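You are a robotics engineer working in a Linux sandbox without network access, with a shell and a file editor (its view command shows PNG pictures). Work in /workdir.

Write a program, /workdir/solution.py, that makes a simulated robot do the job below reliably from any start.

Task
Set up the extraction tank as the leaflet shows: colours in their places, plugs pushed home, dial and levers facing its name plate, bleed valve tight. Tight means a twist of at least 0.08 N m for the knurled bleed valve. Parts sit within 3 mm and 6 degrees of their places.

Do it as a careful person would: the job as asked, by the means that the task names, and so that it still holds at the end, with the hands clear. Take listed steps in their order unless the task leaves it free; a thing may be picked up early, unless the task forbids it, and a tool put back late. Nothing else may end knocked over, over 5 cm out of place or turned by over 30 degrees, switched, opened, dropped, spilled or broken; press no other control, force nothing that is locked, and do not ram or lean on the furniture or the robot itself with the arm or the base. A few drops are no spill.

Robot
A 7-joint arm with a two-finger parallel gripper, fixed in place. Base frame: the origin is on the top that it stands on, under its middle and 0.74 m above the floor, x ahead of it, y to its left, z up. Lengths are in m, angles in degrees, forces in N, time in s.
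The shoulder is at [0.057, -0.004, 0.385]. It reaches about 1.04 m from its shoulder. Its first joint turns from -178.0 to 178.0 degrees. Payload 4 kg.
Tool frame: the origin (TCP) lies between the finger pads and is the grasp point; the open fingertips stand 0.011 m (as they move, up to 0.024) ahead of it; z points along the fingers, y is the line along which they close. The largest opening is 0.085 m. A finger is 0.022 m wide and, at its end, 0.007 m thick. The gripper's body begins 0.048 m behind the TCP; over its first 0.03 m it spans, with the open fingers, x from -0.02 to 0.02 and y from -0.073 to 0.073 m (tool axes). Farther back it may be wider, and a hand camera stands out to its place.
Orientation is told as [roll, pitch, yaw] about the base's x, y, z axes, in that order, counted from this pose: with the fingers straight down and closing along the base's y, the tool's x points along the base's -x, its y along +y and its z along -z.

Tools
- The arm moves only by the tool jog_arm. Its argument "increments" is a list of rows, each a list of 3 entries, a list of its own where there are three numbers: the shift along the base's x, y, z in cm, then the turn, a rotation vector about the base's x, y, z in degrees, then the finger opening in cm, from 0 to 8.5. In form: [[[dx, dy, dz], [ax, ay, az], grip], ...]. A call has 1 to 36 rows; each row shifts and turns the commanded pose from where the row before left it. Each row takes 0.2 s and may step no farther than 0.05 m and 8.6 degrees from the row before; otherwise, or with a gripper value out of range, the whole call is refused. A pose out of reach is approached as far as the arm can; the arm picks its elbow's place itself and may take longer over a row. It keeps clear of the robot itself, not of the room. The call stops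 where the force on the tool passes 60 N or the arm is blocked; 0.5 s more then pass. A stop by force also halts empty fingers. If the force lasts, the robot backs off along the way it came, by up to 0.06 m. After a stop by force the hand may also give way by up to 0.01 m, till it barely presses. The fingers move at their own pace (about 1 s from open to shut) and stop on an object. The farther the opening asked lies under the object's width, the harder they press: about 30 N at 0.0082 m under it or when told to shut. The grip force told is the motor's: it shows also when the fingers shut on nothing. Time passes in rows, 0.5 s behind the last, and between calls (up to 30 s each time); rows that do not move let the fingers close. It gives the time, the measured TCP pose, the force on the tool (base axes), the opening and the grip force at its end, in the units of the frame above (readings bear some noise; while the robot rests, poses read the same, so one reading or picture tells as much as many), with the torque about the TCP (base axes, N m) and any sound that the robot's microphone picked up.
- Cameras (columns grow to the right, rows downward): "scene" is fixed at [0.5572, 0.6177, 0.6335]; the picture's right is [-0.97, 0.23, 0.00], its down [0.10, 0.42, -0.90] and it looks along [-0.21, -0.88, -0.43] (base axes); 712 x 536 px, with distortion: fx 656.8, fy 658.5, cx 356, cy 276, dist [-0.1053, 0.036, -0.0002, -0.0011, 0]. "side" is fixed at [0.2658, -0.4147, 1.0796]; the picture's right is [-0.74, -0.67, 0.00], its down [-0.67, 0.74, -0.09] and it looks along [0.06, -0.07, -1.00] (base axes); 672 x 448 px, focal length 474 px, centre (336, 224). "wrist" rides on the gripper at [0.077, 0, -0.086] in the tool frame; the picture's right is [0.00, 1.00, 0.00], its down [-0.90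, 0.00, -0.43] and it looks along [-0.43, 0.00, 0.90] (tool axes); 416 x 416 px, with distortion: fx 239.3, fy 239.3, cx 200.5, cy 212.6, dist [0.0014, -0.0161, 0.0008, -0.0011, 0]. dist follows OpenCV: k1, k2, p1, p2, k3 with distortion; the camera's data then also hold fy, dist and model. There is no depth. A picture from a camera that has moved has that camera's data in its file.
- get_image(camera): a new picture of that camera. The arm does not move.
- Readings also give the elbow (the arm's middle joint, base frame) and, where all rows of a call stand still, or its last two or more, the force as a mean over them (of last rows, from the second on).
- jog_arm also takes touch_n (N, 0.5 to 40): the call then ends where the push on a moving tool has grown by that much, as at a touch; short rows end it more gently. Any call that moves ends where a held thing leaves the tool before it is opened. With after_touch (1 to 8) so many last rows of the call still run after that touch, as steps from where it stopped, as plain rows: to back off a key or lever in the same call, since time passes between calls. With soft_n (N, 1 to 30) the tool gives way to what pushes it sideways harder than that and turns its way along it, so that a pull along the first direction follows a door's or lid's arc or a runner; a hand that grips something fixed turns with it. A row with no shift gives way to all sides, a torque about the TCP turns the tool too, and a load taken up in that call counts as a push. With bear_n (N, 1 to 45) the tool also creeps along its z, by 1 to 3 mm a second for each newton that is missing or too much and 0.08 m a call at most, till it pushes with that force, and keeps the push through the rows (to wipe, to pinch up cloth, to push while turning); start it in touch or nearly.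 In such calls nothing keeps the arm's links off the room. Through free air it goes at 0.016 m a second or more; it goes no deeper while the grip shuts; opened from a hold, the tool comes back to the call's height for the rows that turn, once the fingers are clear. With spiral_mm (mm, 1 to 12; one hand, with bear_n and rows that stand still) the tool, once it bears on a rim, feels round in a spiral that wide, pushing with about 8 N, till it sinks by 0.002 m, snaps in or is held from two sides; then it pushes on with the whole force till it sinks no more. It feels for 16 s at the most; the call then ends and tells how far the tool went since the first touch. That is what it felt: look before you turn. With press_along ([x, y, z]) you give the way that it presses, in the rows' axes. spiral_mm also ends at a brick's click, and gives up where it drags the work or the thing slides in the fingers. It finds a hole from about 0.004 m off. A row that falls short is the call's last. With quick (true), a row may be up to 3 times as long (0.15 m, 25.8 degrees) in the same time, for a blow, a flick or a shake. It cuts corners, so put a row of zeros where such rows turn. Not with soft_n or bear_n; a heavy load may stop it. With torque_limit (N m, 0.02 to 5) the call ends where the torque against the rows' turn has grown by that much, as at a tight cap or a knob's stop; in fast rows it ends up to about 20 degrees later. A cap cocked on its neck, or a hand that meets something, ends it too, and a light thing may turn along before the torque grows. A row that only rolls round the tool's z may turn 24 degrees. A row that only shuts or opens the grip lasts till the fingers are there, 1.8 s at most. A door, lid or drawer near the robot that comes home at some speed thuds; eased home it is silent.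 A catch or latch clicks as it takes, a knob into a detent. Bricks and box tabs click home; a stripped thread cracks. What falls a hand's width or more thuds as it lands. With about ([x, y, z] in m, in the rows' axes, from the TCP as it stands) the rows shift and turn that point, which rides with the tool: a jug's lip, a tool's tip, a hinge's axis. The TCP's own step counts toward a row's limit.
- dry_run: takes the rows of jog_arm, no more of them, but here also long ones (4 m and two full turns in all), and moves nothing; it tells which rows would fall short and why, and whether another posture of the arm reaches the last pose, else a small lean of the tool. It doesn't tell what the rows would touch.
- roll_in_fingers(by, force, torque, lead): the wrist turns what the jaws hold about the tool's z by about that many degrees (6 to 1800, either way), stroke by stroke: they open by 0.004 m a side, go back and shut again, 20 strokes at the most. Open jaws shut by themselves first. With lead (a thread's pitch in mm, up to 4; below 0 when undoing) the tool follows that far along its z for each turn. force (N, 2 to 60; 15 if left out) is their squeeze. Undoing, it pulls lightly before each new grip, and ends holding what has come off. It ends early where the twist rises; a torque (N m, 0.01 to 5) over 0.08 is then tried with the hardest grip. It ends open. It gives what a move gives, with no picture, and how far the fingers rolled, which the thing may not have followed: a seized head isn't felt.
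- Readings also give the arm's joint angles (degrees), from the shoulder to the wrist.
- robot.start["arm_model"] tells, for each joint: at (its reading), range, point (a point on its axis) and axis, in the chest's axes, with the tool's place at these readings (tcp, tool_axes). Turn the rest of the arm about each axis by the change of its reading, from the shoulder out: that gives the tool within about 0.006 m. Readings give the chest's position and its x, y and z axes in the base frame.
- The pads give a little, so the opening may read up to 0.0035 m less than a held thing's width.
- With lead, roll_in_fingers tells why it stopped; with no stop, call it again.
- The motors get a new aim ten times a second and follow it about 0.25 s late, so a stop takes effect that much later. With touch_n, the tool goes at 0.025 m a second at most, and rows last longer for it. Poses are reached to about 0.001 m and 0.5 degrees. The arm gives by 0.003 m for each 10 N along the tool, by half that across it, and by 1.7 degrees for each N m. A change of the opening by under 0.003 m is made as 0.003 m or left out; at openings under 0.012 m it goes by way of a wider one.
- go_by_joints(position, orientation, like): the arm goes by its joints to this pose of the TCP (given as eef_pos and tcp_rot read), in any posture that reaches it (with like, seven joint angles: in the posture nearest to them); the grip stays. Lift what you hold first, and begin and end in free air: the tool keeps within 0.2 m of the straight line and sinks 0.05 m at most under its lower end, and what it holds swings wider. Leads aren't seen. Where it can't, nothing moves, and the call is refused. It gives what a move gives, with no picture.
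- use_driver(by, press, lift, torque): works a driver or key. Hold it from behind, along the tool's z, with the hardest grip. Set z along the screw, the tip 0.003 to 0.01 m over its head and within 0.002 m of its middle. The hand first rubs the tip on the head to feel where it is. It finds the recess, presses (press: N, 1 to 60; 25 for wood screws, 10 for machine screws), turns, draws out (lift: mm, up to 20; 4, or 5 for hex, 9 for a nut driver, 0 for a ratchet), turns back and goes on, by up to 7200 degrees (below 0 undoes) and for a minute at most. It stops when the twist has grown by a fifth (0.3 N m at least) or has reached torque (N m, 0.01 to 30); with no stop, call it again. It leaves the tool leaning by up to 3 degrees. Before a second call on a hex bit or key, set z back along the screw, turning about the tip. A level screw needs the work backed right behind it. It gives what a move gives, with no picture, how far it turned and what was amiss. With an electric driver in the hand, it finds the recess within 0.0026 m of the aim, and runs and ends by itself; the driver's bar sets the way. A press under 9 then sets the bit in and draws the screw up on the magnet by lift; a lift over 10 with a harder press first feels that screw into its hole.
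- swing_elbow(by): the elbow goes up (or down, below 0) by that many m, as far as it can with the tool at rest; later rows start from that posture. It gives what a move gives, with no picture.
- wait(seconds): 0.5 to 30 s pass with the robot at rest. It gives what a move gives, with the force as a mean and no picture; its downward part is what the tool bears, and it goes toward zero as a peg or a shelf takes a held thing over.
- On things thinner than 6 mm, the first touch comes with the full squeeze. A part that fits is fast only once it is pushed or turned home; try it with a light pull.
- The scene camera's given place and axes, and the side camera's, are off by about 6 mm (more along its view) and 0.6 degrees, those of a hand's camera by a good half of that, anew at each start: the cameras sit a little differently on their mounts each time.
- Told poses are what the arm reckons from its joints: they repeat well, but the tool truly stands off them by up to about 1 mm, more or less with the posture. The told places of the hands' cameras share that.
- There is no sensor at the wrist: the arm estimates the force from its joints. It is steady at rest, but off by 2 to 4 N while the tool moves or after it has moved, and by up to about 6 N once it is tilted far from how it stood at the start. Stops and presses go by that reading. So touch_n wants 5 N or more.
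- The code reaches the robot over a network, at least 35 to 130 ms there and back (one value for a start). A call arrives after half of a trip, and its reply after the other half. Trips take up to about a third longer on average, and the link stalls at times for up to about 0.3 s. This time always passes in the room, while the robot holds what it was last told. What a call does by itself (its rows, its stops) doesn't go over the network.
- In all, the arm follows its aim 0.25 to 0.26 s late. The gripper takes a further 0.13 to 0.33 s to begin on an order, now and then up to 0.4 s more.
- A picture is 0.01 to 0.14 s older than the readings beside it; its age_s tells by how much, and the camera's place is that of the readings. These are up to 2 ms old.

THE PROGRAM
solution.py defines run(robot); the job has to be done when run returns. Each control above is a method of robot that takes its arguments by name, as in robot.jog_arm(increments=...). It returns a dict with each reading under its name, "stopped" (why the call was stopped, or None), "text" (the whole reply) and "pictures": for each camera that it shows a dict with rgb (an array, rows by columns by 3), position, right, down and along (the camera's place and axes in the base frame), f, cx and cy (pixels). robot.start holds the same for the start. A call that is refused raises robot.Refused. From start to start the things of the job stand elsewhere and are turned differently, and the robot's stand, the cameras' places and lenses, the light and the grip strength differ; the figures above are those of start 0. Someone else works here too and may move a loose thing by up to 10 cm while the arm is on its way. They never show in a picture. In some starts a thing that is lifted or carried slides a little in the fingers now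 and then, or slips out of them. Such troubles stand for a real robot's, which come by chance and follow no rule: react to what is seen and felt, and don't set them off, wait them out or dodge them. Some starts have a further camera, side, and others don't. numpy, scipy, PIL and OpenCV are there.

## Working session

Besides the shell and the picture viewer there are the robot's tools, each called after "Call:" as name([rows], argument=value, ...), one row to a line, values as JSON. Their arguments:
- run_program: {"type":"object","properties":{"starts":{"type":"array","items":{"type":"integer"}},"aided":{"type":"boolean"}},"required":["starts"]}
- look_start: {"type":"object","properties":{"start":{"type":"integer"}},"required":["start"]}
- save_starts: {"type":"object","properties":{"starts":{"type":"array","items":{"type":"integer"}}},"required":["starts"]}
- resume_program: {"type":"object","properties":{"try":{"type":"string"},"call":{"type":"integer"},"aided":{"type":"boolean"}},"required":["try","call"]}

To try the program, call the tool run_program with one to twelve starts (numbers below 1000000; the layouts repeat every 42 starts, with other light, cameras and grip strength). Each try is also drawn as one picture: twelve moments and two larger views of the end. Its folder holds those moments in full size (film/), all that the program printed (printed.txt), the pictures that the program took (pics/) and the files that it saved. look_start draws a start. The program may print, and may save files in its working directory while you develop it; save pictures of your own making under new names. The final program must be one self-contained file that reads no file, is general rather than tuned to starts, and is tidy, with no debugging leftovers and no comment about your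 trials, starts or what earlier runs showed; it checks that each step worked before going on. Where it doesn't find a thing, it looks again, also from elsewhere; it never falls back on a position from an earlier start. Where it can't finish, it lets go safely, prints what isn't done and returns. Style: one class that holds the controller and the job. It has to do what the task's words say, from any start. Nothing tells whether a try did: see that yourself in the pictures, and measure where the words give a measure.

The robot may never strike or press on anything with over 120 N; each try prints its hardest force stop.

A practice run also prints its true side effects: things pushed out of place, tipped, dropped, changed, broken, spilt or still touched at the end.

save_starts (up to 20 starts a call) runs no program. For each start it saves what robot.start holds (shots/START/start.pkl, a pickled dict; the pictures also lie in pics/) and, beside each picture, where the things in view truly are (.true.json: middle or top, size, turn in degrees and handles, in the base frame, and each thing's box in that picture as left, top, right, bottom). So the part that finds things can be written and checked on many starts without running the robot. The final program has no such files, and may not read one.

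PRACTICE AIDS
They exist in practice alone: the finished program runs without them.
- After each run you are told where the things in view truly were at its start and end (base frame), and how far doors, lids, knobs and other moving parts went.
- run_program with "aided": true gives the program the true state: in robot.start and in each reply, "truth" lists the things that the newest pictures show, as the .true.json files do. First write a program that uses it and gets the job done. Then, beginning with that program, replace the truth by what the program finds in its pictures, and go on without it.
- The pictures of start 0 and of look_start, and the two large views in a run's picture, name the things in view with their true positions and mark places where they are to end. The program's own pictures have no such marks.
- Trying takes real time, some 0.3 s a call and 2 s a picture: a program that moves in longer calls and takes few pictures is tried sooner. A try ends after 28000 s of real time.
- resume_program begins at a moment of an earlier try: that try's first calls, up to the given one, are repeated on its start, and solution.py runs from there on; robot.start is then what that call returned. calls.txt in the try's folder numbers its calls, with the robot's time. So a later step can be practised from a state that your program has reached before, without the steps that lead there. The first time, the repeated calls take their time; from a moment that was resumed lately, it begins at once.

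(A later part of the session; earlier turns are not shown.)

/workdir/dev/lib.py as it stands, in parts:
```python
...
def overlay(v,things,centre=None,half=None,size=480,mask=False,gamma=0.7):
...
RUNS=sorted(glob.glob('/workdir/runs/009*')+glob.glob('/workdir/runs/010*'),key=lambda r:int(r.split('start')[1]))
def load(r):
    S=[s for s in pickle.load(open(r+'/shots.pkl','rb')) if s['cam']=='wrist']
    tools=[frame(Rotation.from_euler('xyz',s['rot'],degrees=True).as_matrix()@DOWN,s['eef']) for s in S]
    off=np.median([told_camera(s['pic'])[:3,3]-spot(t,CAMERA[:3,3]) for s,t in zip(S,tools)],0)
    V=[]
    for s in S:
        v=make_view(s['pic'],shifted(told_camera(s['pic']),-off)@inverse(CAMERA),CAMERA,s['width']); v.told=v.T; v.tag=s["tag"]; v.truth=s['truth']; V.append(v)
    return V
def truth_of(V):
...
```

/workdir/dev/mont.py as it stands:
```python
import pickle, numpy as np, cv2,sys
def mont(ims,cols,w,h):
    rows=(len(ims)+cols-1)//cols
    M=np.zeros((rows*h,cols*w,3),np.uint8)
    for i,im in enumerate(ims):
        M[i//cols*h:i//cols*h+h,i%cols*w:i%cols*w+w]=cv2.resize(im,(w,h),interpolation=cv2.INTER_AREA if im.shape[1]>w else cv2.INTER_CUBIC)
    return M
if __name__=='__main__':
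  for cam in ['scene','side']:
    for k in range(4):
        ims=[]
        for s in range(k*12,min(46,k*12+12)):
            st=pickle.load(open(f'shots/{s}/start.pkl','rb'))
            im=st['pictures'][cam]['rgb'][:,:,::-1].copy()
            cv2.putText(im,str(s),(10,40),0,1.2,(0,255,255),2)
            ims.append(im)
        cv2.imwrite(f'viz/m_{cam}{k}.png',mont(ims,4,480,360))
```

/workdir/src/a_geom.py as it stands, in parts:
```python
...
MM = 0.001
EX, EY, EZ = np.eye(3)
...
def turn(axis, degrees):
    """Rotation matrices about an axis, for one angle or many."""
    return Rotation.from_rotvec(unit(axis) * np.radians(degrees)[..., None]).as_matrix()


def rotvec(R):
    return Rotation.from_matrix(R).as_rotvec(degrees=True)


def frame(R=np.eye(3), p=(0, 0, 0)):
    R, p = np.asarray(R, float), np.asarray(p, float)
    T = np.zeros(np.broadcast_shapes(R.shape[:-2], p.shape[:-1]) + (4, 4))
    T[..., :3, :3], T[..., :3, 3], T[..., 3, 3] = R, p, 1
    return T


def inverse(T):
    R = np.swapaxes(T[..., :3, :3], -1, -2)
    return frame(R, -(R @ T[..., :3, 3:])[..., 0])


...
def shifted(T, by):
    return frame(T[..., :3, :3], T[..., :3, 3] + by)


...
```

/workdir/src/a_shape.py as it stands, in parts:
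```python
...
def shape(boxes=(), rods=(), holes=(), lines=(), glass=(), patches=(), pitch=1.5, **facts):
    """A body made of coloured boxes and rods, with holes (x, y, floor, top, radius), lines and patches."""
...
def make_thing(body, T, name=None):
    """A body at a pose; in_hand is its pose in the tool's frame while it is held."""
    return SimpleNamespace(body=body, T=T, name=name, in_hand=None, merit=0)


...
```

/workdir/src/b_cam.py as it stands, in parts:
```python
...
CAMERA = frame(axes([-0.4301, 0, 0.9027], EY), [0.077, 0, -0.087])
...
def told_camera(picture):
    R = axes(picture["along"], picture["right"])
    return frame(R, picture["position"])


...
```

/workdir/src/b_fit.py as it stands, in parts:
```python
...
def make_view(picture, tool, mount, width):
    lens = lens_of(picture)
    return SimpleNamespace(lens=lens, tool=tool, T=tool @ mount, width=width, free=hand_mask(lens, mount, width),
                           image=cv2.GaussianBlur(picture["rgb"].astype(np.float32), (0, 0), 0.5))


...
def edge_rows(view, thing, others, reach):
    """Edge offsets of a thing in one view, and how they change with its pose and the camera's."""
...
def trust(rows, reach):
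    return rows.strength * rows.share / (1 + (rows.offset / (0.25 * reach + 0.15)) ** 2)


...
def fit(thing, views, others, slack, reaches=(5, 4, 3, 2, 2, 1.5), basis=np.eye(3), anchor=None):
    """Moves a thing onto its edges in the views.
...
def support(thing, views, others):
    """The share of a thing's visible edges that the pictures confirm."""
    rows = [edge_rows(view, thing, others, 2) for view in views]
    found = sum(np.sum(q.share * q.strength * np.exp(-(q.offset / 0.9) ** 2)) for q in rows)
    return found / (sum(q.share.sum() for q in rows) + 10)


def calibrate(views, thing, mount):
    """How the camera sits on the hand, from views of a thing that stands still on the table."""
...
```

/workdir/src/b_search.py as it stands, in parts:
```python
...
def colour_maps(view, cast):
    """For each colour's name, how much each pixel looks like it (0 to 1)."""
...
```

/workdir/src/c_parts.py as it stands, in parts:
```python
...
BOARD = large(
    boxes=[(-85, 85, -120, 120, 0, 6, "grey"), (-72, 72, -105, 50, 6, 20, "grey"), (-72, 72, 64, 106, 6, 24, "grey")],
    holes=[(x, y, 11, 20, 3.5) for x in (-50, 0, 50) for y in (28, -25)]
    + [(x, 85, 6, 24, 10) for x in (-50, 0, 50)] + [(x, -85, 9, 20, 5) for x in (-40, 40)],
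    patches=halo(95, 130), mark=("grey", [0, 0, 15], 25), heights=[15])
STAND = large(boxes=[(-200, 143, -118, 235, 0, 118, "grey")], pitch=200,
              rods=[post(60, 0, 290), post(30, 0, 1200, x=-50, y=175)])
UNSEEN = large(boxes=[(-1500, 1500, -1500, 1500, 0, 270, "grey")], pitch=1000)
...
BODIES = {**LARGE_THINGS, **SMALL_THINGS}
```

```bash
cd /workdir; cut -c1-200 runs/011_start0/log.txt; grep -v "^    " runs/011_start21/log.txt | cut -c1-150
```

```text
    1 1s jog_ [ 0.   0.  74.4]  p [ 454.9 -325.8  340.4] F [-1.8 -1.3 -0.2] M [ 12. -23. -11.] w85.1 g0  
  search 7 leaflet 3 True 1.17 
  search 7 board 3 True 1.11 err [-1.8  3.1 -0. ] tilt 0/0 yaw 89.6/90.0
  mount [ 1.2  0.7 -5.1] [-0.4, -0.46, -0.57] 6 err [-0.4  1.2  0. ] tilt 0/0 yaw 90.2/90.0
  search 19 tank 3 True 0.99 err [0.9 1.5 0. ] tilt 0/0 yaw -169.3/-169.0
  search 19 lid 3 True 1.01 err [ 1.8 -2.  -1.4] tilt 1/0 yaw -70.0/-70.0
  search 19 rack 3 True 1.24 err [1.9 0.8 3.4] tilt 1/0 yaw 112.3/112.0
  search 19 red cartridge 6 True 0.88 err [-1.7 -0.5  0.7] tilt 88/88 yaw -85.0/-92.0
  search 19 yellow cartridge 6 True 0.83 err [-1.4  0.4  0.6] tilt 87/88 yaw -78.7/92.0
  search 19 blue cartridge 6 True 0.85 err [-0.8 -0.3  0.5] tilt 81/82 yaw -21.8/9.0
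  search 19 gauge 6 False  
  search 19 valve 6 True 1.04 err [ 0.2 -0.5  2.2] tilt 2/0 yaw 90.1/90.0
  search 19 red tube 6 True 1.01 err [-0.6  0.8  1.6] tilt 2/0 yaw 89.8/90.0
  search 19 yellow tube 6 True 0.95 err [-1.   0.2  1.1] tilt 2/0 yaw -21.9/-65.0
  search 19 blue tube 6 True 1.00 err [-0.5  0.6  1.3] tilt 3/0 yaw -12.8/90.0
  search 19 stopcock 1 6 True 1.02 err [-0.1 -1.3  1.7] tilt 90/90 yaw -50.6/-50.0
  search 19 stopcock 2 6 True 1.01 err [-0.6 -0.1  1.6] tilt 94/90 yaw 179.2/-164.0
  search 19 stopcock 3 6 True 0.96 err [-0.3  0.6  3.4] tilt 86/90 yaw 83.0/72.0
  search 25 gauge 9 False  
  search 31 gauge 12 False  
SNAP 31 locate tank cpu 62
  confirm 35 tank 2 True 0.89 err [1.6 1.6 0. ] tilt 0/0 yaw -169.0/-169.0
  confirm 37 tank 1 True 1.02 err [ 0.3 -0.1  0. ] tilt 0/0 yaw -168.9/-169.0
SNAP 37 locate rack cpu 62
  confirm 41 rack 2 True 1.18 err [-0.7 -1.   1. ] tilt 0/0 yaw 112.1/112.0
  confirm 41 tank 2 True 0.95 err [-1.2  5.2  0. ] tilt 0/0 yaw -168.9/-169.0
 choose rack -> ground cost 5.4 w32.0 pick15 place15 cam- tip [-1.8  0.  10.2]
    42 115s jog_ [0. 0. 0.]  p [ 337.8 -677.1  131.4] F [-1.2 -1.5  0. ] M [16. -3.  7.] w85.1 g0  mean force: [-1.3, -1.5, 0.21]
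 take False
SNAP 45 locate rack cpu 64
  confirm 50 rack 2 True 0.95 err [ 0.8 -0.5 -2.9] tilt 1/0 yaw 111.6/112.0
  confirm 50 tank 2 True 0.78 err [1.6 5.8 0. ] tilt 0/0 yaw -168.1/-169.0
 choose rack -> ground cost 5.4 w32.0 pick16 place15 cam+ tip [-1.8  0.  10.2]
    51 141s jog_ [0. 0. 0.]  p [ 284.5 -730.3  129.9] F [ 0.1 -0.4  1.2] M [-20.  19.  12.] w85.1 g0  mean force: [0.16, -0.32, 1.11]
  confirm 53 rack 3 True 0.87 err [ 0.6 -0.5 -2.8] tilt 1/0 yaw 111.5/112.0
    54 145s jog_ [0. 0. 0.]  p [ 348.7 -741.1   86. ] F [-2.2 -1.5  1. ] M [ 10. -23.   7.] w40.3 g0  mean force: [-2.21, -1.58, 0.8]
    55 146s jog_ [  0.3  -0.2 -34.9]  p [ 349.8 -741.3   51.5] F [-0.8 -0.2  1. ] M [-1.  4.  3.] w40.3 g0  
    56 148s jog_ [  0.2  -0.1 -15. ] {'touch_n': 10} p [ 349.6 -741.8   36.1] F [-1.4 -3.1  0.2] M [ 36. -13.  26.] w40.3 g0  
    57 149s jog_ [0. 0. 0.]  p [ 349.6 -741.7   35.9] F [-1.3 -3.1  0.3] M [ 35. -13.  23.] w32.0 g24  mean force: [-1.3, -3.06, 0.25]
    58 151s jog_ [-0.2  0.1 12. ]  p [ 349.  -740.9   47.6] F [-2.  -0.9 -2. ] M [ 13. -22.  13.] w32.0 g24  
    59 152s jog_ [-0.4  0.1 23. ]  p [ 348.7 -741.1   72.1] F [ 0.  -1.8 -0.9] M [21. 10. -9.] w32.0 g24  
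  load 60 0.77 slid [ 1.5  1.8 -4.3] [-0.1 -1.5 -0.3] err [-1.  -1.1  1.4] tilt 1/0 yaw 111.8/112.0
 take True
  load 64 0.79 slid [ 0.1  0.2 -0.2] [ 0.1 -0.1 -0.1] err [-0.9 -1.6  1.8] tilt 0/1 yaw 111.5/111.0
SNAP 64 lower cpu 67
  goal [ 140.1 -514.6   28.5]
    65 161s jog_ [  0.2   0.1 -17.3]  p [ 140.2 -514.6   31.6] F [-0.7  0.1 -0.7] M [-16. -10.   5.] w32.0 g24  
    66 162s jog_ [ 0.  0. -3.] {'touch_n': 6} p [ 139.9 -513.5   30. ] F [-1.3 -1.3  2.8] M [ 17. -19.   2.] w32.0 g24 stopped in row 2: the force on the tool changed by as much as was asked; the comm
    67 163s jog_ [0. 0. 0.]  p [ 139.4 -514.3   29.8] F [-1.1 -0.8  1.1] M [ 9. -6.  4.] w38.7 g0  mean force: [-1.18, -0.76, 1.42]
    68 164s jog_ [ 0.  0. 10.]  p [ 140.3 -515.2   40.3] F [-0.7  0.8  0.3] M [ -5.  15. -12.] w38.7 g0  
    69 165s jog_ [ 0.  0. 40.]  p [ 139.7 -514.1   80.6] F [ 0.4 -0.3  0.6] M [-9. 10. -7.] w38.7 g0  
    70 167s jog_ [0. 0. 0.]  p [ 139.8 -514.2   80.2] F [ 0.1 -0.3  0.6] M [-6. 14. -4.] w84.8 g0  mean force: [0.03, -0.25, 0.65]
SNAP 70 locate rack cpu 67
  confirm 74 rack 2 True 1.17 err [-0.6 -0.6  0.2] tilt 0/0 yaw 111.3/111.0
  confirm 74 tank 2 True 1.08 err [0.1 2.5 0. ] tilt 0/0 yaw -169.3/-169.0
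 choose rack -> tank cost 14.6 w32.0 pick0 place0 cam+ tip [-4.  -0.  23.5]
    75 180s jog_ [0. 0. 0.]  p [ 162.3 -459.   127.1] F [-0.7 -0.9 -1.1] M [14. -2. -4.] w84.8 g0  mean force: [-0.53, -0.94, -0.99]
  confirm 78 rack 3 True 1.13 err [-0.9 -0.8  0.1] tilt 1/0 yaw 111.3/111.0
    79 189s jog_ [0. 0. 0.]  p [ 142.5 -523.1   97.2] F [ 0.3 -2.1  0.5] M [36. 21. -2.] w39.7 g0  mean force: [0.22, -1.99, 0.38]
    80 190s jog_ [ -0.3  -0.2 -35.1]  p [ 141.4 -523.2   62.3] F [-0.4 -0.2  0.5] M [-2.  6.  9.] w39.7 g0  
    81 192s jog_ [ -0.    0.1 -15. ] {'touch_n': 10} p [ 141.7 -523.1   46.4] F [-1.5 -2.5  0.5] M [ 30. -16.  20.] w39.7 g0  
    82 193s jog_ [0. 0. 0.]  p [ 141.8 -523.2   46.6] F [-1.3 -2.9  0.9] M [ 30. -21.  22.] w32.0 g27  mean force: [-1.33, -2.64, 0.82]
    83 194s jog_ [ 0.  -0.1 12. ]  p [ 141.3 -522.5   58.5] F [-1.1  0.1 -2. ] M [ -4. -15. -28.] w32.0 g26  
    84 195s jog_ [ 0.  -0.1 23. ]  p [ 141.3 -522.8   82.5] F [-0.3 -0.5 -1. ] M [-5.  2. -8.] w32.0 g26  
  load 85 0.78 slid [ 0.5  2.  -1.6] [ 0.1 -0.   0. ] err [-1.1 -1.7  1. ] tilt 1/0 yaw 111.2/111.0
 take True
  load 89 0.79 slid [ 0.1  0.  -0. ] [ 0.1 -0.   0. ] err [ 2.  -1.4  1.4] tilt 0/1 yaw -169.5/-170.0
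  confirm 89 tank 1 True 0.68 err [1.  0.3 0. ] tilt 0/0 yaw -169.3/-169.0
SNAP 89 lower cpu 70
  goal [ 314.  -458.    54.4]
    90 202s jog_ [  0.9  -2.1 -17. ]  p [ 313.8 -458.3  119.7] F [-0.8 -0.9  0.2] M [7. 1. 3.] w32.0 g27  
    91 210s jog_ [  0.   0. -66.] {'touch_n': 6} p [ 314.3 -458.4   56.8] F [-0.7 -0.4  4.9] M [20. 12. 16.] w32.0 g27  
    92 211s jog_ [0. 0. 0.]  p [ 314.2 -458.4   56.7] F [-1.  -1.1  0.1] M [  6. -10.  14.] w38.7 g0  mean force: [-0.99, -1.03, 0.33]
    93 212s jog_ [ 0.  0. 10.]  p [ 314.4 -458.6   64.4] F [ 0.4 -1.3 -0.6] M [ 11.   4. -17.] w38.7 g0  
    94 213s jog_ [ 0.  0. 40.]  p [ 313.5 -457.7  104.3] F [-1.5 -0.2 -0.3] M [ -5. -11.  -6.] w38.7 g0  
    95 214s jog_ [0. 0. 0.]  p [ 313.7 -457.9  104.3] F [-1.4 -0.3 -0.1] M [-3. -8. -5.] w84.8 g0  mean force: [-1.4, -0.36, 0.02]
SNAP 95 locate rack cpu 70
  confirm 99 rack 2 True 1.07 err [ 0.9 -0.6  0.7] tilt 0/0 yaw -169.5/-170.0
  confirm 99 tank 2 True 0.91 err [ 1.2 -0.3  0. ] tilt 0/0 yaw -169.2/-169.0
SNAP 99 end cpu 70
  search 12 leaflet 3 True 1.19 
  search 12 board 3 True 0.98 err [-3.6  0.7  0. ] tilt 0/0 yaw 134.4/135.0
  mount [ 0.3  3.2 -0.3] [-0.1, -0.05, -0.07] 6 err [-0.4  0.4 -0. ] tilt 0/0 yaw 135.2/135.0
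  search 25 tank 3 True 1.19 err [ 1.  -0.1  0. ] tilt 0/0 yaw 167.5/167.0
  search 25 lid 3 True 1.13 err [1.1 0.6 4.3] tilt 1/0 yaw 133.5/133.0
  search 25 rack 3 True 1.25 err [ 4.9  0.3 -0.7] tilt 1/0 yaw -46.4/133.0
  search 25 red cartridge 6 True 1.05 err [ 0.1 -0.3  0.2] tilt 81/82 yaw 73.5/106.0
  search 25 yellow cartridge 6 True 1.01 err [-2.4 -0.2 -0.6] tilt 87/88 yaw -51.9/120.0
  search 25 blue cartridge 6 True 0.98 err [ 0.2 -1.5  0.2] tilt 88/88 yaw -21.4/157.0
  search 25 gauge 6 True 1.20 err [0.8 1.  0.1] tilt 72/71 yaw -128.5/-129.0
  search 25 valve 6 True 1.17 err [ 0.5 -0.1 -0. ] tilt 2/0 yaw 144.9/135.0
  search 25 red tube 6 True 1.12 err [ 0.5 -0.6  0.4] tilt 3/0 yaw 131.7/135.0
  search 25 yellow tube 6 True 1.06 err [-0.  -0.5 -0.3] tilt 89/90 yaw -42.7/136.0
  search 25 blue tube 6 True 1.09 err [ 0.6 -0.9 -0. ] tilt 1/0 yaw 136.3/135.0
  search 25 stopcock 1 6 True 1.10 err [ 0.3 -1.   1.4] tilt 104/104 yaw -95.5/-95.0
  search 25 stopcock 2 6 True 1.08 err [ 0.1 -0.3  0.1] tilt 0/0 yaw -17.3/-17.0
  search 25 stopcock 3 6 True 1.04 err [1.  0.6 0. ] tilt 72/70 yaw 97.3/102.0
SNAP 25 locate tank cpu 46
  confirm 31 tank 2 True 1.03 err [ 0.9 -0.5  0. ] tilt 0/0 yaw 167.4/167.0
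  confirm 34 tank 1 True 1.05 err [-0.4  0.2  0. ] tilt 0/0 yaw 167.2/167.0
SNAP 34 locate rack cpu 46
  confirm 39 rack 2 True 1.21 err [0.3 0.4 1.1] tilt 0/0 yaw -46.5/133.0
  confirm 39 tank 2 True 0.87 err [-2.1 -0.6  0. ] tilt 0/0 yaw 166.8/167.0
 choose rack -> ground cost 6.7 w32.0 pick20 place20 cam- tip [ 1.7  0.  12.3]
  confirm 42 rack 3 True 1.19 err [0.2 0.5 0.6] tilt 1/0 yaw -46.5/133.0
  load 49 0.55 slid [1.2 0.5 0.2] [0.  0.  0.1] err [0.4 0.5 0.9] tilt 0/0 yaw -46.4/133.0
 take True
  load 53 0.61 slid [ 0.7  0.  -0.7] [0.1 0.  0.1] err [-0.4  2.1  1.5] tilt 0/1 yaw -66.3/114.0
SNAP 53 lower cpu 49
  goal [ 537.8 -396.3   35.1]
SNAP 59 locate rack cpu 49
  confirm 64 rack 2 True 1.25 err [0.1 0.3 0.5] tilt 1/0 yaw -66.4/114.0
  confirm 64 tank 2 True 1.03 err [1.6 1.5 0. ] tilt 0/0 yaw 166.9/167.0
 choose rack -> tank cost 14.0 w32.0 pick1 place0 cam- tip [-4.   0.  23.5]
  confirm 68 rack 3 True 1.28 err [0.1 0.2 0.7] tilt 1/0 yaw -66.3/114.0
  load 75 0.79 slid [ 0.3  0.5 -0.4] [0.2 0.1 0.1] err [-0.1  0.9  1.5] tilt 0/0 yaw -66.3/114.0
 take True
  load 79 0.77 slid [ 0.1  0.  -0.1] [-0.2  0.1 -0. ] err [-0.9  1.2  1.2] tilt 0/0 yaw -13.0/167.0
  confirm 79 tank 1 True 0.73 err [-0.9 -0.3  0. ] tilt 0/0 yaw 167.0/167.0
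SNAP 79 lower cpu 56
  goal [ 559.4 -223.    55.6]
SNAP 85 locate rack cpu 56
  confirm 92 rack 2 True 1.16 err [0.1 0.3 0.7] tilt 0/0 yaw -12.9/167.0
  confirm 92 tank 2 True 1.01 err [ 1.5 -0.8  0. ] tilt 0/0 yaw 167.2/167.0
SNAP 92 end cpu 57
```

```bash
cd /workdir; cat >> dev/lib.py <<'E'
def things_of(d):
    out={}
    for n,(T,h,m) in d['things'].items():
        t=out[n]=make_thing({**BODIES,'stand':STAND,'unseen':UNSEEN}[n],T,n); t.in_hand=h; t.merit=m
    return out
def calls(run): return sorted(int(os.path.basename(f)[:4]) for f in glob.glob('/workdir/runs/%s/v/[0-9]*.pkl'%run))
def snaps(run): return sorted(int(os.path.basename(f)[1:5]) for f in glob.glob('/workdir/runs/%s/v/s*.pkl'%run))
def state(run,n): return pickle.load(open('/workdir/runs/%s/v/s%04d.pkl'%(run,n),'rb'))
def shot(run,n,mount=None,maps=True):
    d=pickle.load(open('/workdir/runs/%s/v/%04d.pkl'%(run,n),'rb')); st=d['state']; told=told_camera(d['pic']); last=state(run,snaps(run)[-1])
    tool=shifted(told,-np.median(last['camera_offsets'],0))@inverse(CAMERA)
    v=make_view(d['pic'],tool,last['mount'] if mount is None else mount,st['width']); v.truth=d['truth']; v.state=st; v.n=n; v.things=things_of(st)
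    if maps: v.maps=colour_maps(v,last['cast'])
    return v
def after(run,n):
    """things as known after picture n"""
    c=[k for k in calls(run) if k>n]; s=[k for k in snaps(run) if k>=n]
    if s and (not c or s[0]<c[0]): return things_of(state(run,s[0]))
    return things_of(pickle.load(open('/workdir/runs/%s/v/%04d.pkl'%(run,c[0]),'rb'))['state'])
def label(im,t): cv2.putText(im,str(t),(4,16),0,.55,(0,0,255),1,cv2.LINE_AA); return im
E
cat > dev/t1.py <<'E'
exec(open('/workdir/dev/lib.py').read())
run='011_start0'; C=calls(run); th=things_of(state(run,31)); th.pop('stand')
V=[shot(run,n) for n in C[3:9]]
cv2.imwrite('/workdir/viz/a.png',mont([label(overlay(v,list(th.values()),size=560),v.n) for v in V],3,560,560))
for v in V:
    b=make_thing(BOARD,th['board'].T); fit(b,[v],[],[5,5,5,2,2,2]); print(v.n,(b.T[:3,3]-th['board'].T[:3,3])/MM,rotvec(b.T[:3,:3]@th['board'].T[:3,:3].T),round(support(b,[v],[]),2),np.round(v.state['joints']))
E
python dev/t1.py
```

```text
9 [-0.2167  0.0722  0.3157] [-0.7734  0.3272  0.3355] 0.61 [ -49.   63.    4.   49.    0.  104. -156.]
11 [-1.3222 -0.5327  1.2865] [-0.1331  0.3974 -0.1969] 0.58 [  -1.   51.   17.  101.   14.   57. -146.]
13 [-1.8565 -1.6761  1.201 ] [ 0.2722  0.4874 -0.1513] 0.65 [  10.   32.   -0.  138.   54.   41. -150.]
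15 [-0.2101 -2.4942  1.323 ] [ 0.5598  0.7419 -0.0525] 0.58 [-48.  25.  29. 142. 118. -24. -78.]
17 [ 1.4578 -1.2546 -1.7362] [ 0.7094 -0.1545 -0.018 ] 0.68 [-99.  43.   5. 105. 147. -64. -23.]
19 [ 0.8575 -0.576  -0.064 ] [ 0.1924 -0.0858 -0.1528] 0.59 [-59.  65.  29.  67. 149. -93.   1.]
```

View /workdir/viz/a.png

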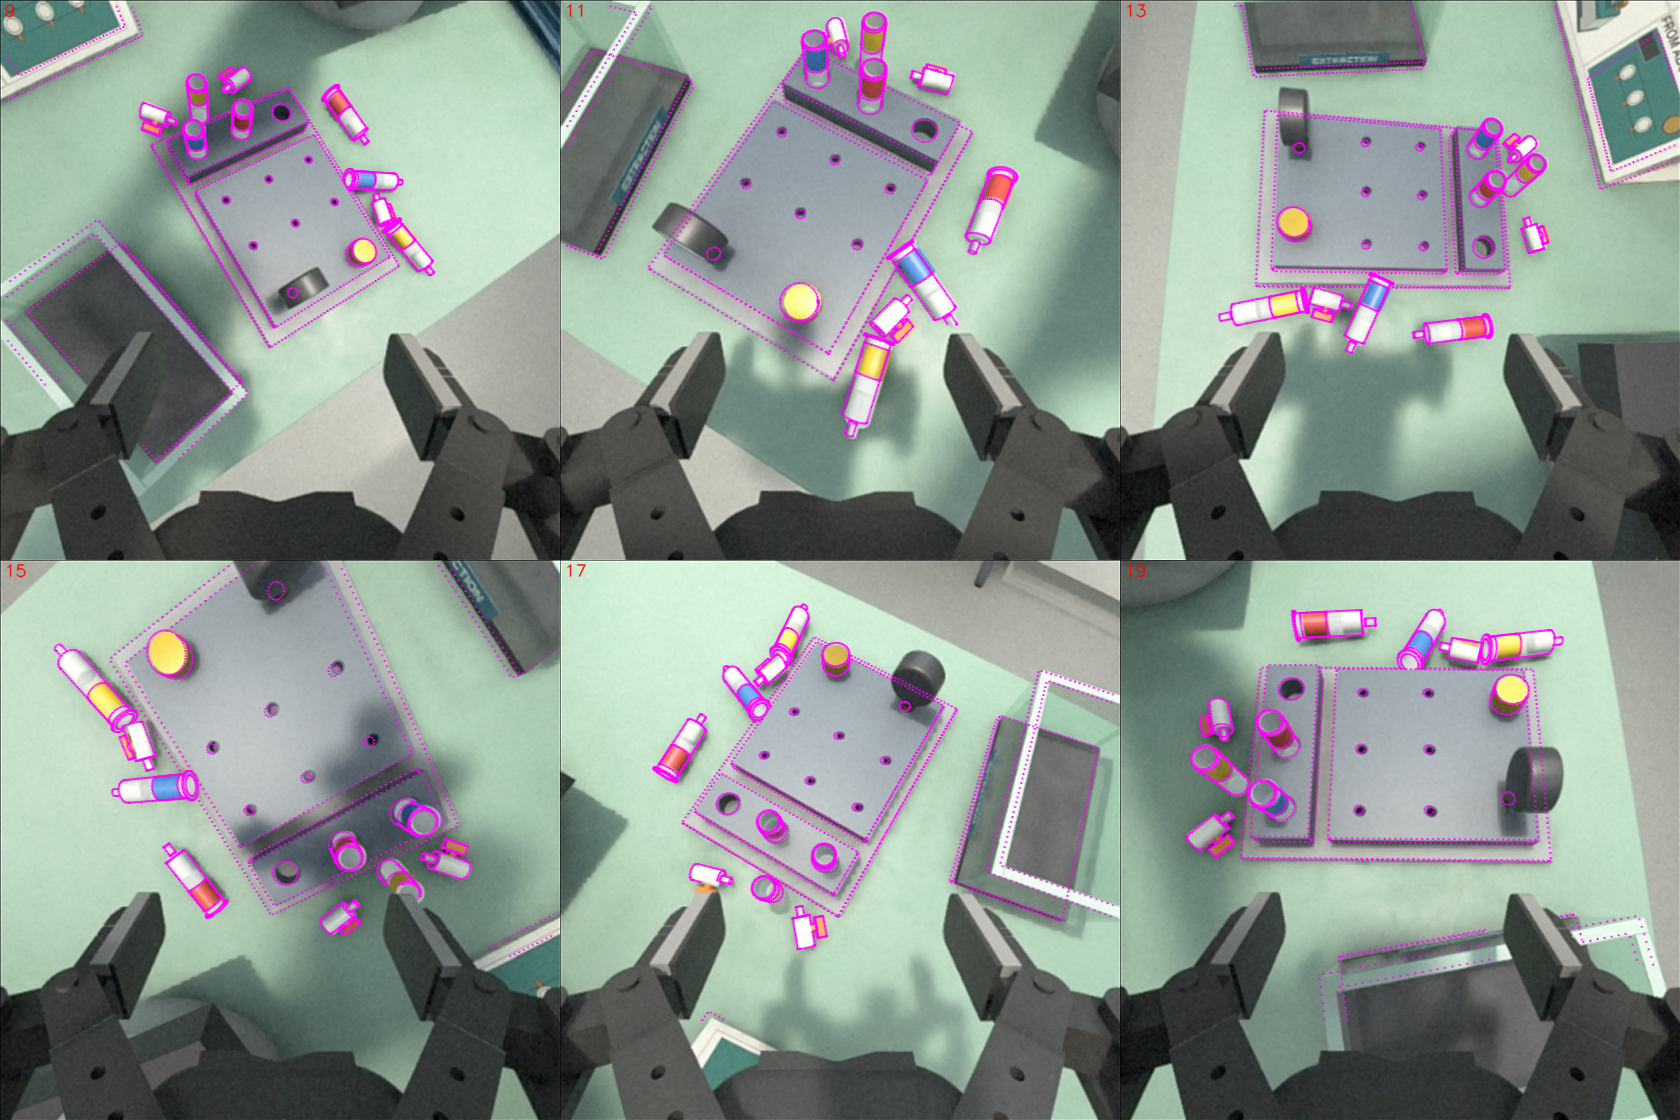

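```bash
cd /workdir; cat > dev/t2.py <<'E'
exec(open('/workdir/dev/lib.py').read())
ims=[]
for run in ('011_start21','011_start0'):
    C=calls(run); V=[shot(run,n,maps=False) for n in C[:12]]; m=state(run,snaps(run)[-1])['mount']
    v=V[0]; v.image=np.median([q.image for q in V],0); v.T=m; v.free[:]=1
    w=42.5; tip=11
    L=[]
    for s in (-1,1):
        L+=[((-11,s*w,tip),(11,s*w,tip)),((-11,s*w,tip),(-11,s*w,tip-37)),((11,s*w,tip),(11,s*w,tip-37)),((11,s*w,tip),(11,s*(w+7),tip))]
    t=make_thing(shape(lines=L,patches=[((0,0,0),EZ,'grey')],small=False),frame())
    for s in (-1,1): ims.append(overlay(v,[t],[0,s*.047,-.008],55,560,gamma=.45))
    print(inverse(CAMERA)@m)
cv2.imwrite('/workdir/viz/a.png',mont(ims,2,560,560))
E
python dev/t2.py
```

```text
[[ 1.      0.0012 -0.0008  0.0003]
 [-0.0012  1.      0.0017  0.0032]
 [ 0.0008 -0.0017  1.     -0.0003]
 [ 0.      0.      0.      1.    ]]
[[ 0.9999  0.0099 -0.0079  0.0012]
 [-0.0099  0.9999  0.007   0.0007]
 [ 0.008  -0.0069  0.9999 -0.0051]
 [ 0.      0.      0.      1.    ]]
```

View /workdir/viz/a.png

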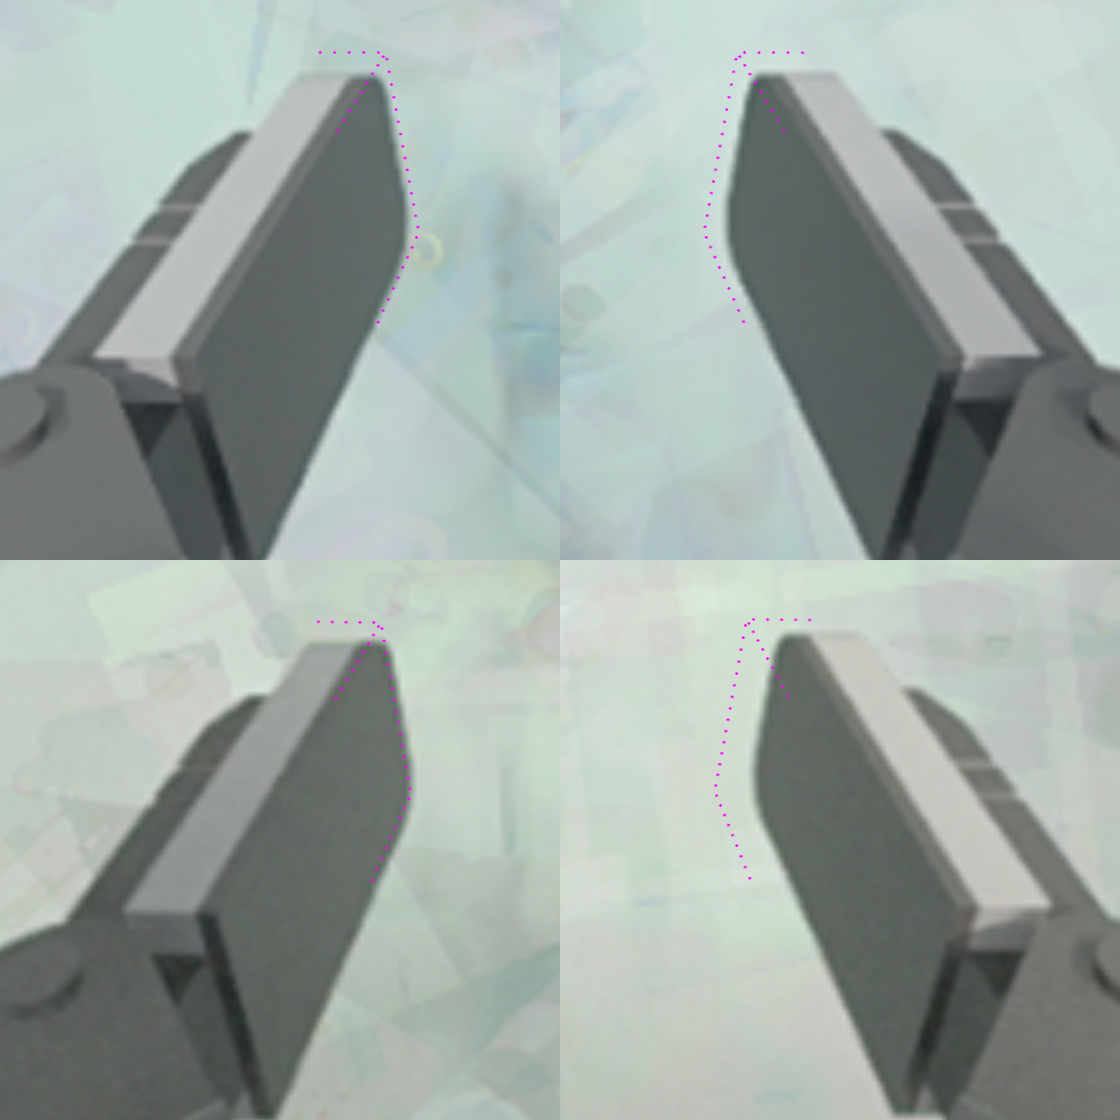

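```bash
cd /workdir; cat > dev/t3.py <<'E'
exec(open('/workdir/dev/lib.py').read())
data=[]
for r in RUNS:
    A=load(r); TR=truth_of(A); tr=TR['cartridge board']; n=max(i for i,v in enumerate(A) if 'extr' in v.tag)
    b=make_thing(BOARD,frame(turn(EZ,tr['yaw']),[*tr['centre'][:2],0])); m=calibrate(A[:n-1],b,CAMERA)
    v=A[0]; v.image=np.median([q.image for q in A[:16]],0); v.T=m; v.free[:]=1; data.append((r[-7:],v))
for run in ('011_start21','011_start0'):
    C=calls(run); V=[shot(run,n,maps=False) for n in C[:12]]; v=V[0]; v.image=np.median([q.image for q in V],0); v.T=state(run,snaps(run)[-1])['mount']; v.free[:]=1; data.append((run,v))
pickle.dump(data,open('/tmp/fing.pkl','wb'))
E
python dev/t3.py; cat > dev/t4.py <<'E'
exec(open('/workdir/dev/lib.py').read())
data=pickle.load(open('/tmp/fing.pkl','rb'))
P=dict(ya=42.6,xa=-10.,yb=42.9,zt=9.5,xc=10.,yd=44.2,ye=49.8,zf=-26.5)
def mk(p):
    L=[]
    for s in (-1,1):
        L+=[((p['xa'],s*p['ya'],6),(p['xa'],s*p['ya'],-22)),((-7,s*p['yb'],10),(7,s*p['yb'],10)),((10.5,s*44,p['zt']),(10.5,s*49,p['zt'])),
            ((11,s*p['yd'],6),(11,s*p['yd'],-23)),((11,s*p['ye'],7),(11,s*p['ye'],-23)),((11,s*45,p['zf']),(11,s*49,p['zf']))]
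    return shape(lines=L,patches=[((0,0,0),EZ,'grey')],small=False,pitch=1)
P['zt']=8; keys=['ya','yb','zt','yd','ye','zf']; rng=np.random.default_rng(0)
good=[i for i,(n,v) in enumerate(data) if n[-2:] in('t2','t7','t9','12','16','23','24','29','21')]
T=[make_thing(mk(P),frame()) for _ in data]
for it in range(6):
    body=mk(P); H=np.eye(6)*.01; g=np.zeros(6)
    for i,((n,v),t) in enumerate(zip(data,T)):
        t.body=body
        if it<2:
            best=(-1,None)
            for k in range(15):
                t.T=frame(p=rng.normal(size=3)*2*MM*(k>0)); fit(t,[v],[],[3,3,3,.01,.01,.01],(5,3,2,2)); best=max(best,(support(t,[v],[]),t.T),key=lambda a:a[0])
            t.T=best[1]
        fit(t,[v],[],[3,3,3,.01,.01,.01],(3,2,2))
        if i in good:
            q=edge_rows(v,t,[],3); J=np.stack([np.sum((mk({**P,k:P[k]+.01}).points-body.points)[q.seen]/.01*q.normal,1) for k in keys],1)
            w=trust(q,3); r=q.offset+q.normal@t.T[:3,3]; H+=J.T@(J*w[:,None]); g+=J.T@(w*r)
    x=np.linalg.solve(H,g); m=np.mean([T[i].T[:3,3] for i in good],0)
    for k,d in zip(keys,x): P[k]+=d
    for t in T: t.T=shifted(t.T,-m*[1,0,1])
print({k:round(float(v),2) for k,v in P.items()})
for (n,v),t in zip(data,T):
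    t.body=mk(P); fit(t,[v],[],[3,3,3,.01,.01,.01],(3,2,2)); print(n,(t.T[:3,3]/MM).round(2),round(support(t,[v],[]),2),((inverse(CAMERA)@inverse(t.T)@v.T)[:3,3]/MM).round(1))
cv2.imwrite('/workdir/viz/a.png',mont([overlay(v,[t],[0,.047,-.008],50,400,gamma=.45) for (n,v),t in list(zip(data,T))[:4]],4,400,400))
E
python dev/t4.py
```

```text
{'ya': 42.47, 'xa': -10.0, 'yb': 42.82, 'zt': 7.68, 'xc': 10.0, 'yd': 44.49, 'ye': 49.54, 'zf': -26.5}
_start0 [0.31 0.04 0.29] 0.85 [-1.2  2.6 -3.3]
_start2 [-0.22  0.06  0.13] 0.76 [ 4.4 -1.   2.4]
_start7 [-0.01 -0.03  0.11] 0.85 [ 1.1 -1.2 -7.2]
_start9 [-0.01  0.25  0.17] 0.8 [0.8 0.9 1.9]
start12 [-0.27  0.06  0.08] 0.86 [-2.5 -3.2  4.8]
start16 [ 0.01 -0.17  0.25] 0.87 [ 1.3 -0.8  1.7]
start22 [-0.36  0.14 -0.3 ] 0.83 [-0.2 -0.6 -1.5]
start23 [0.34 0.2  0.07] 0.84 [-1.7 -0.3 -7.1]
start24 [-0.4  -0.03 -0.01] 0.87 [-1.7 -0.8  0.6]
start29 [-0.13  0.06 -0.09] 0.84 [-2.1 -2.8  1.1]
start30 [-0.35  0.25 -0.05] 0.78 [ 1.5 -0.3 -3.6]
start33 [ 0.03 -0.18 -0.33] 0.84 [4.  0.5 0.7]
011_start21 [ 0.84  0.57 -0.76] 0.85 [-0.2  3.6  0.7]
011_start0 [ 1.81  2.13 -1.47] 0.73 [-0.9  1.7 -3. ]
```

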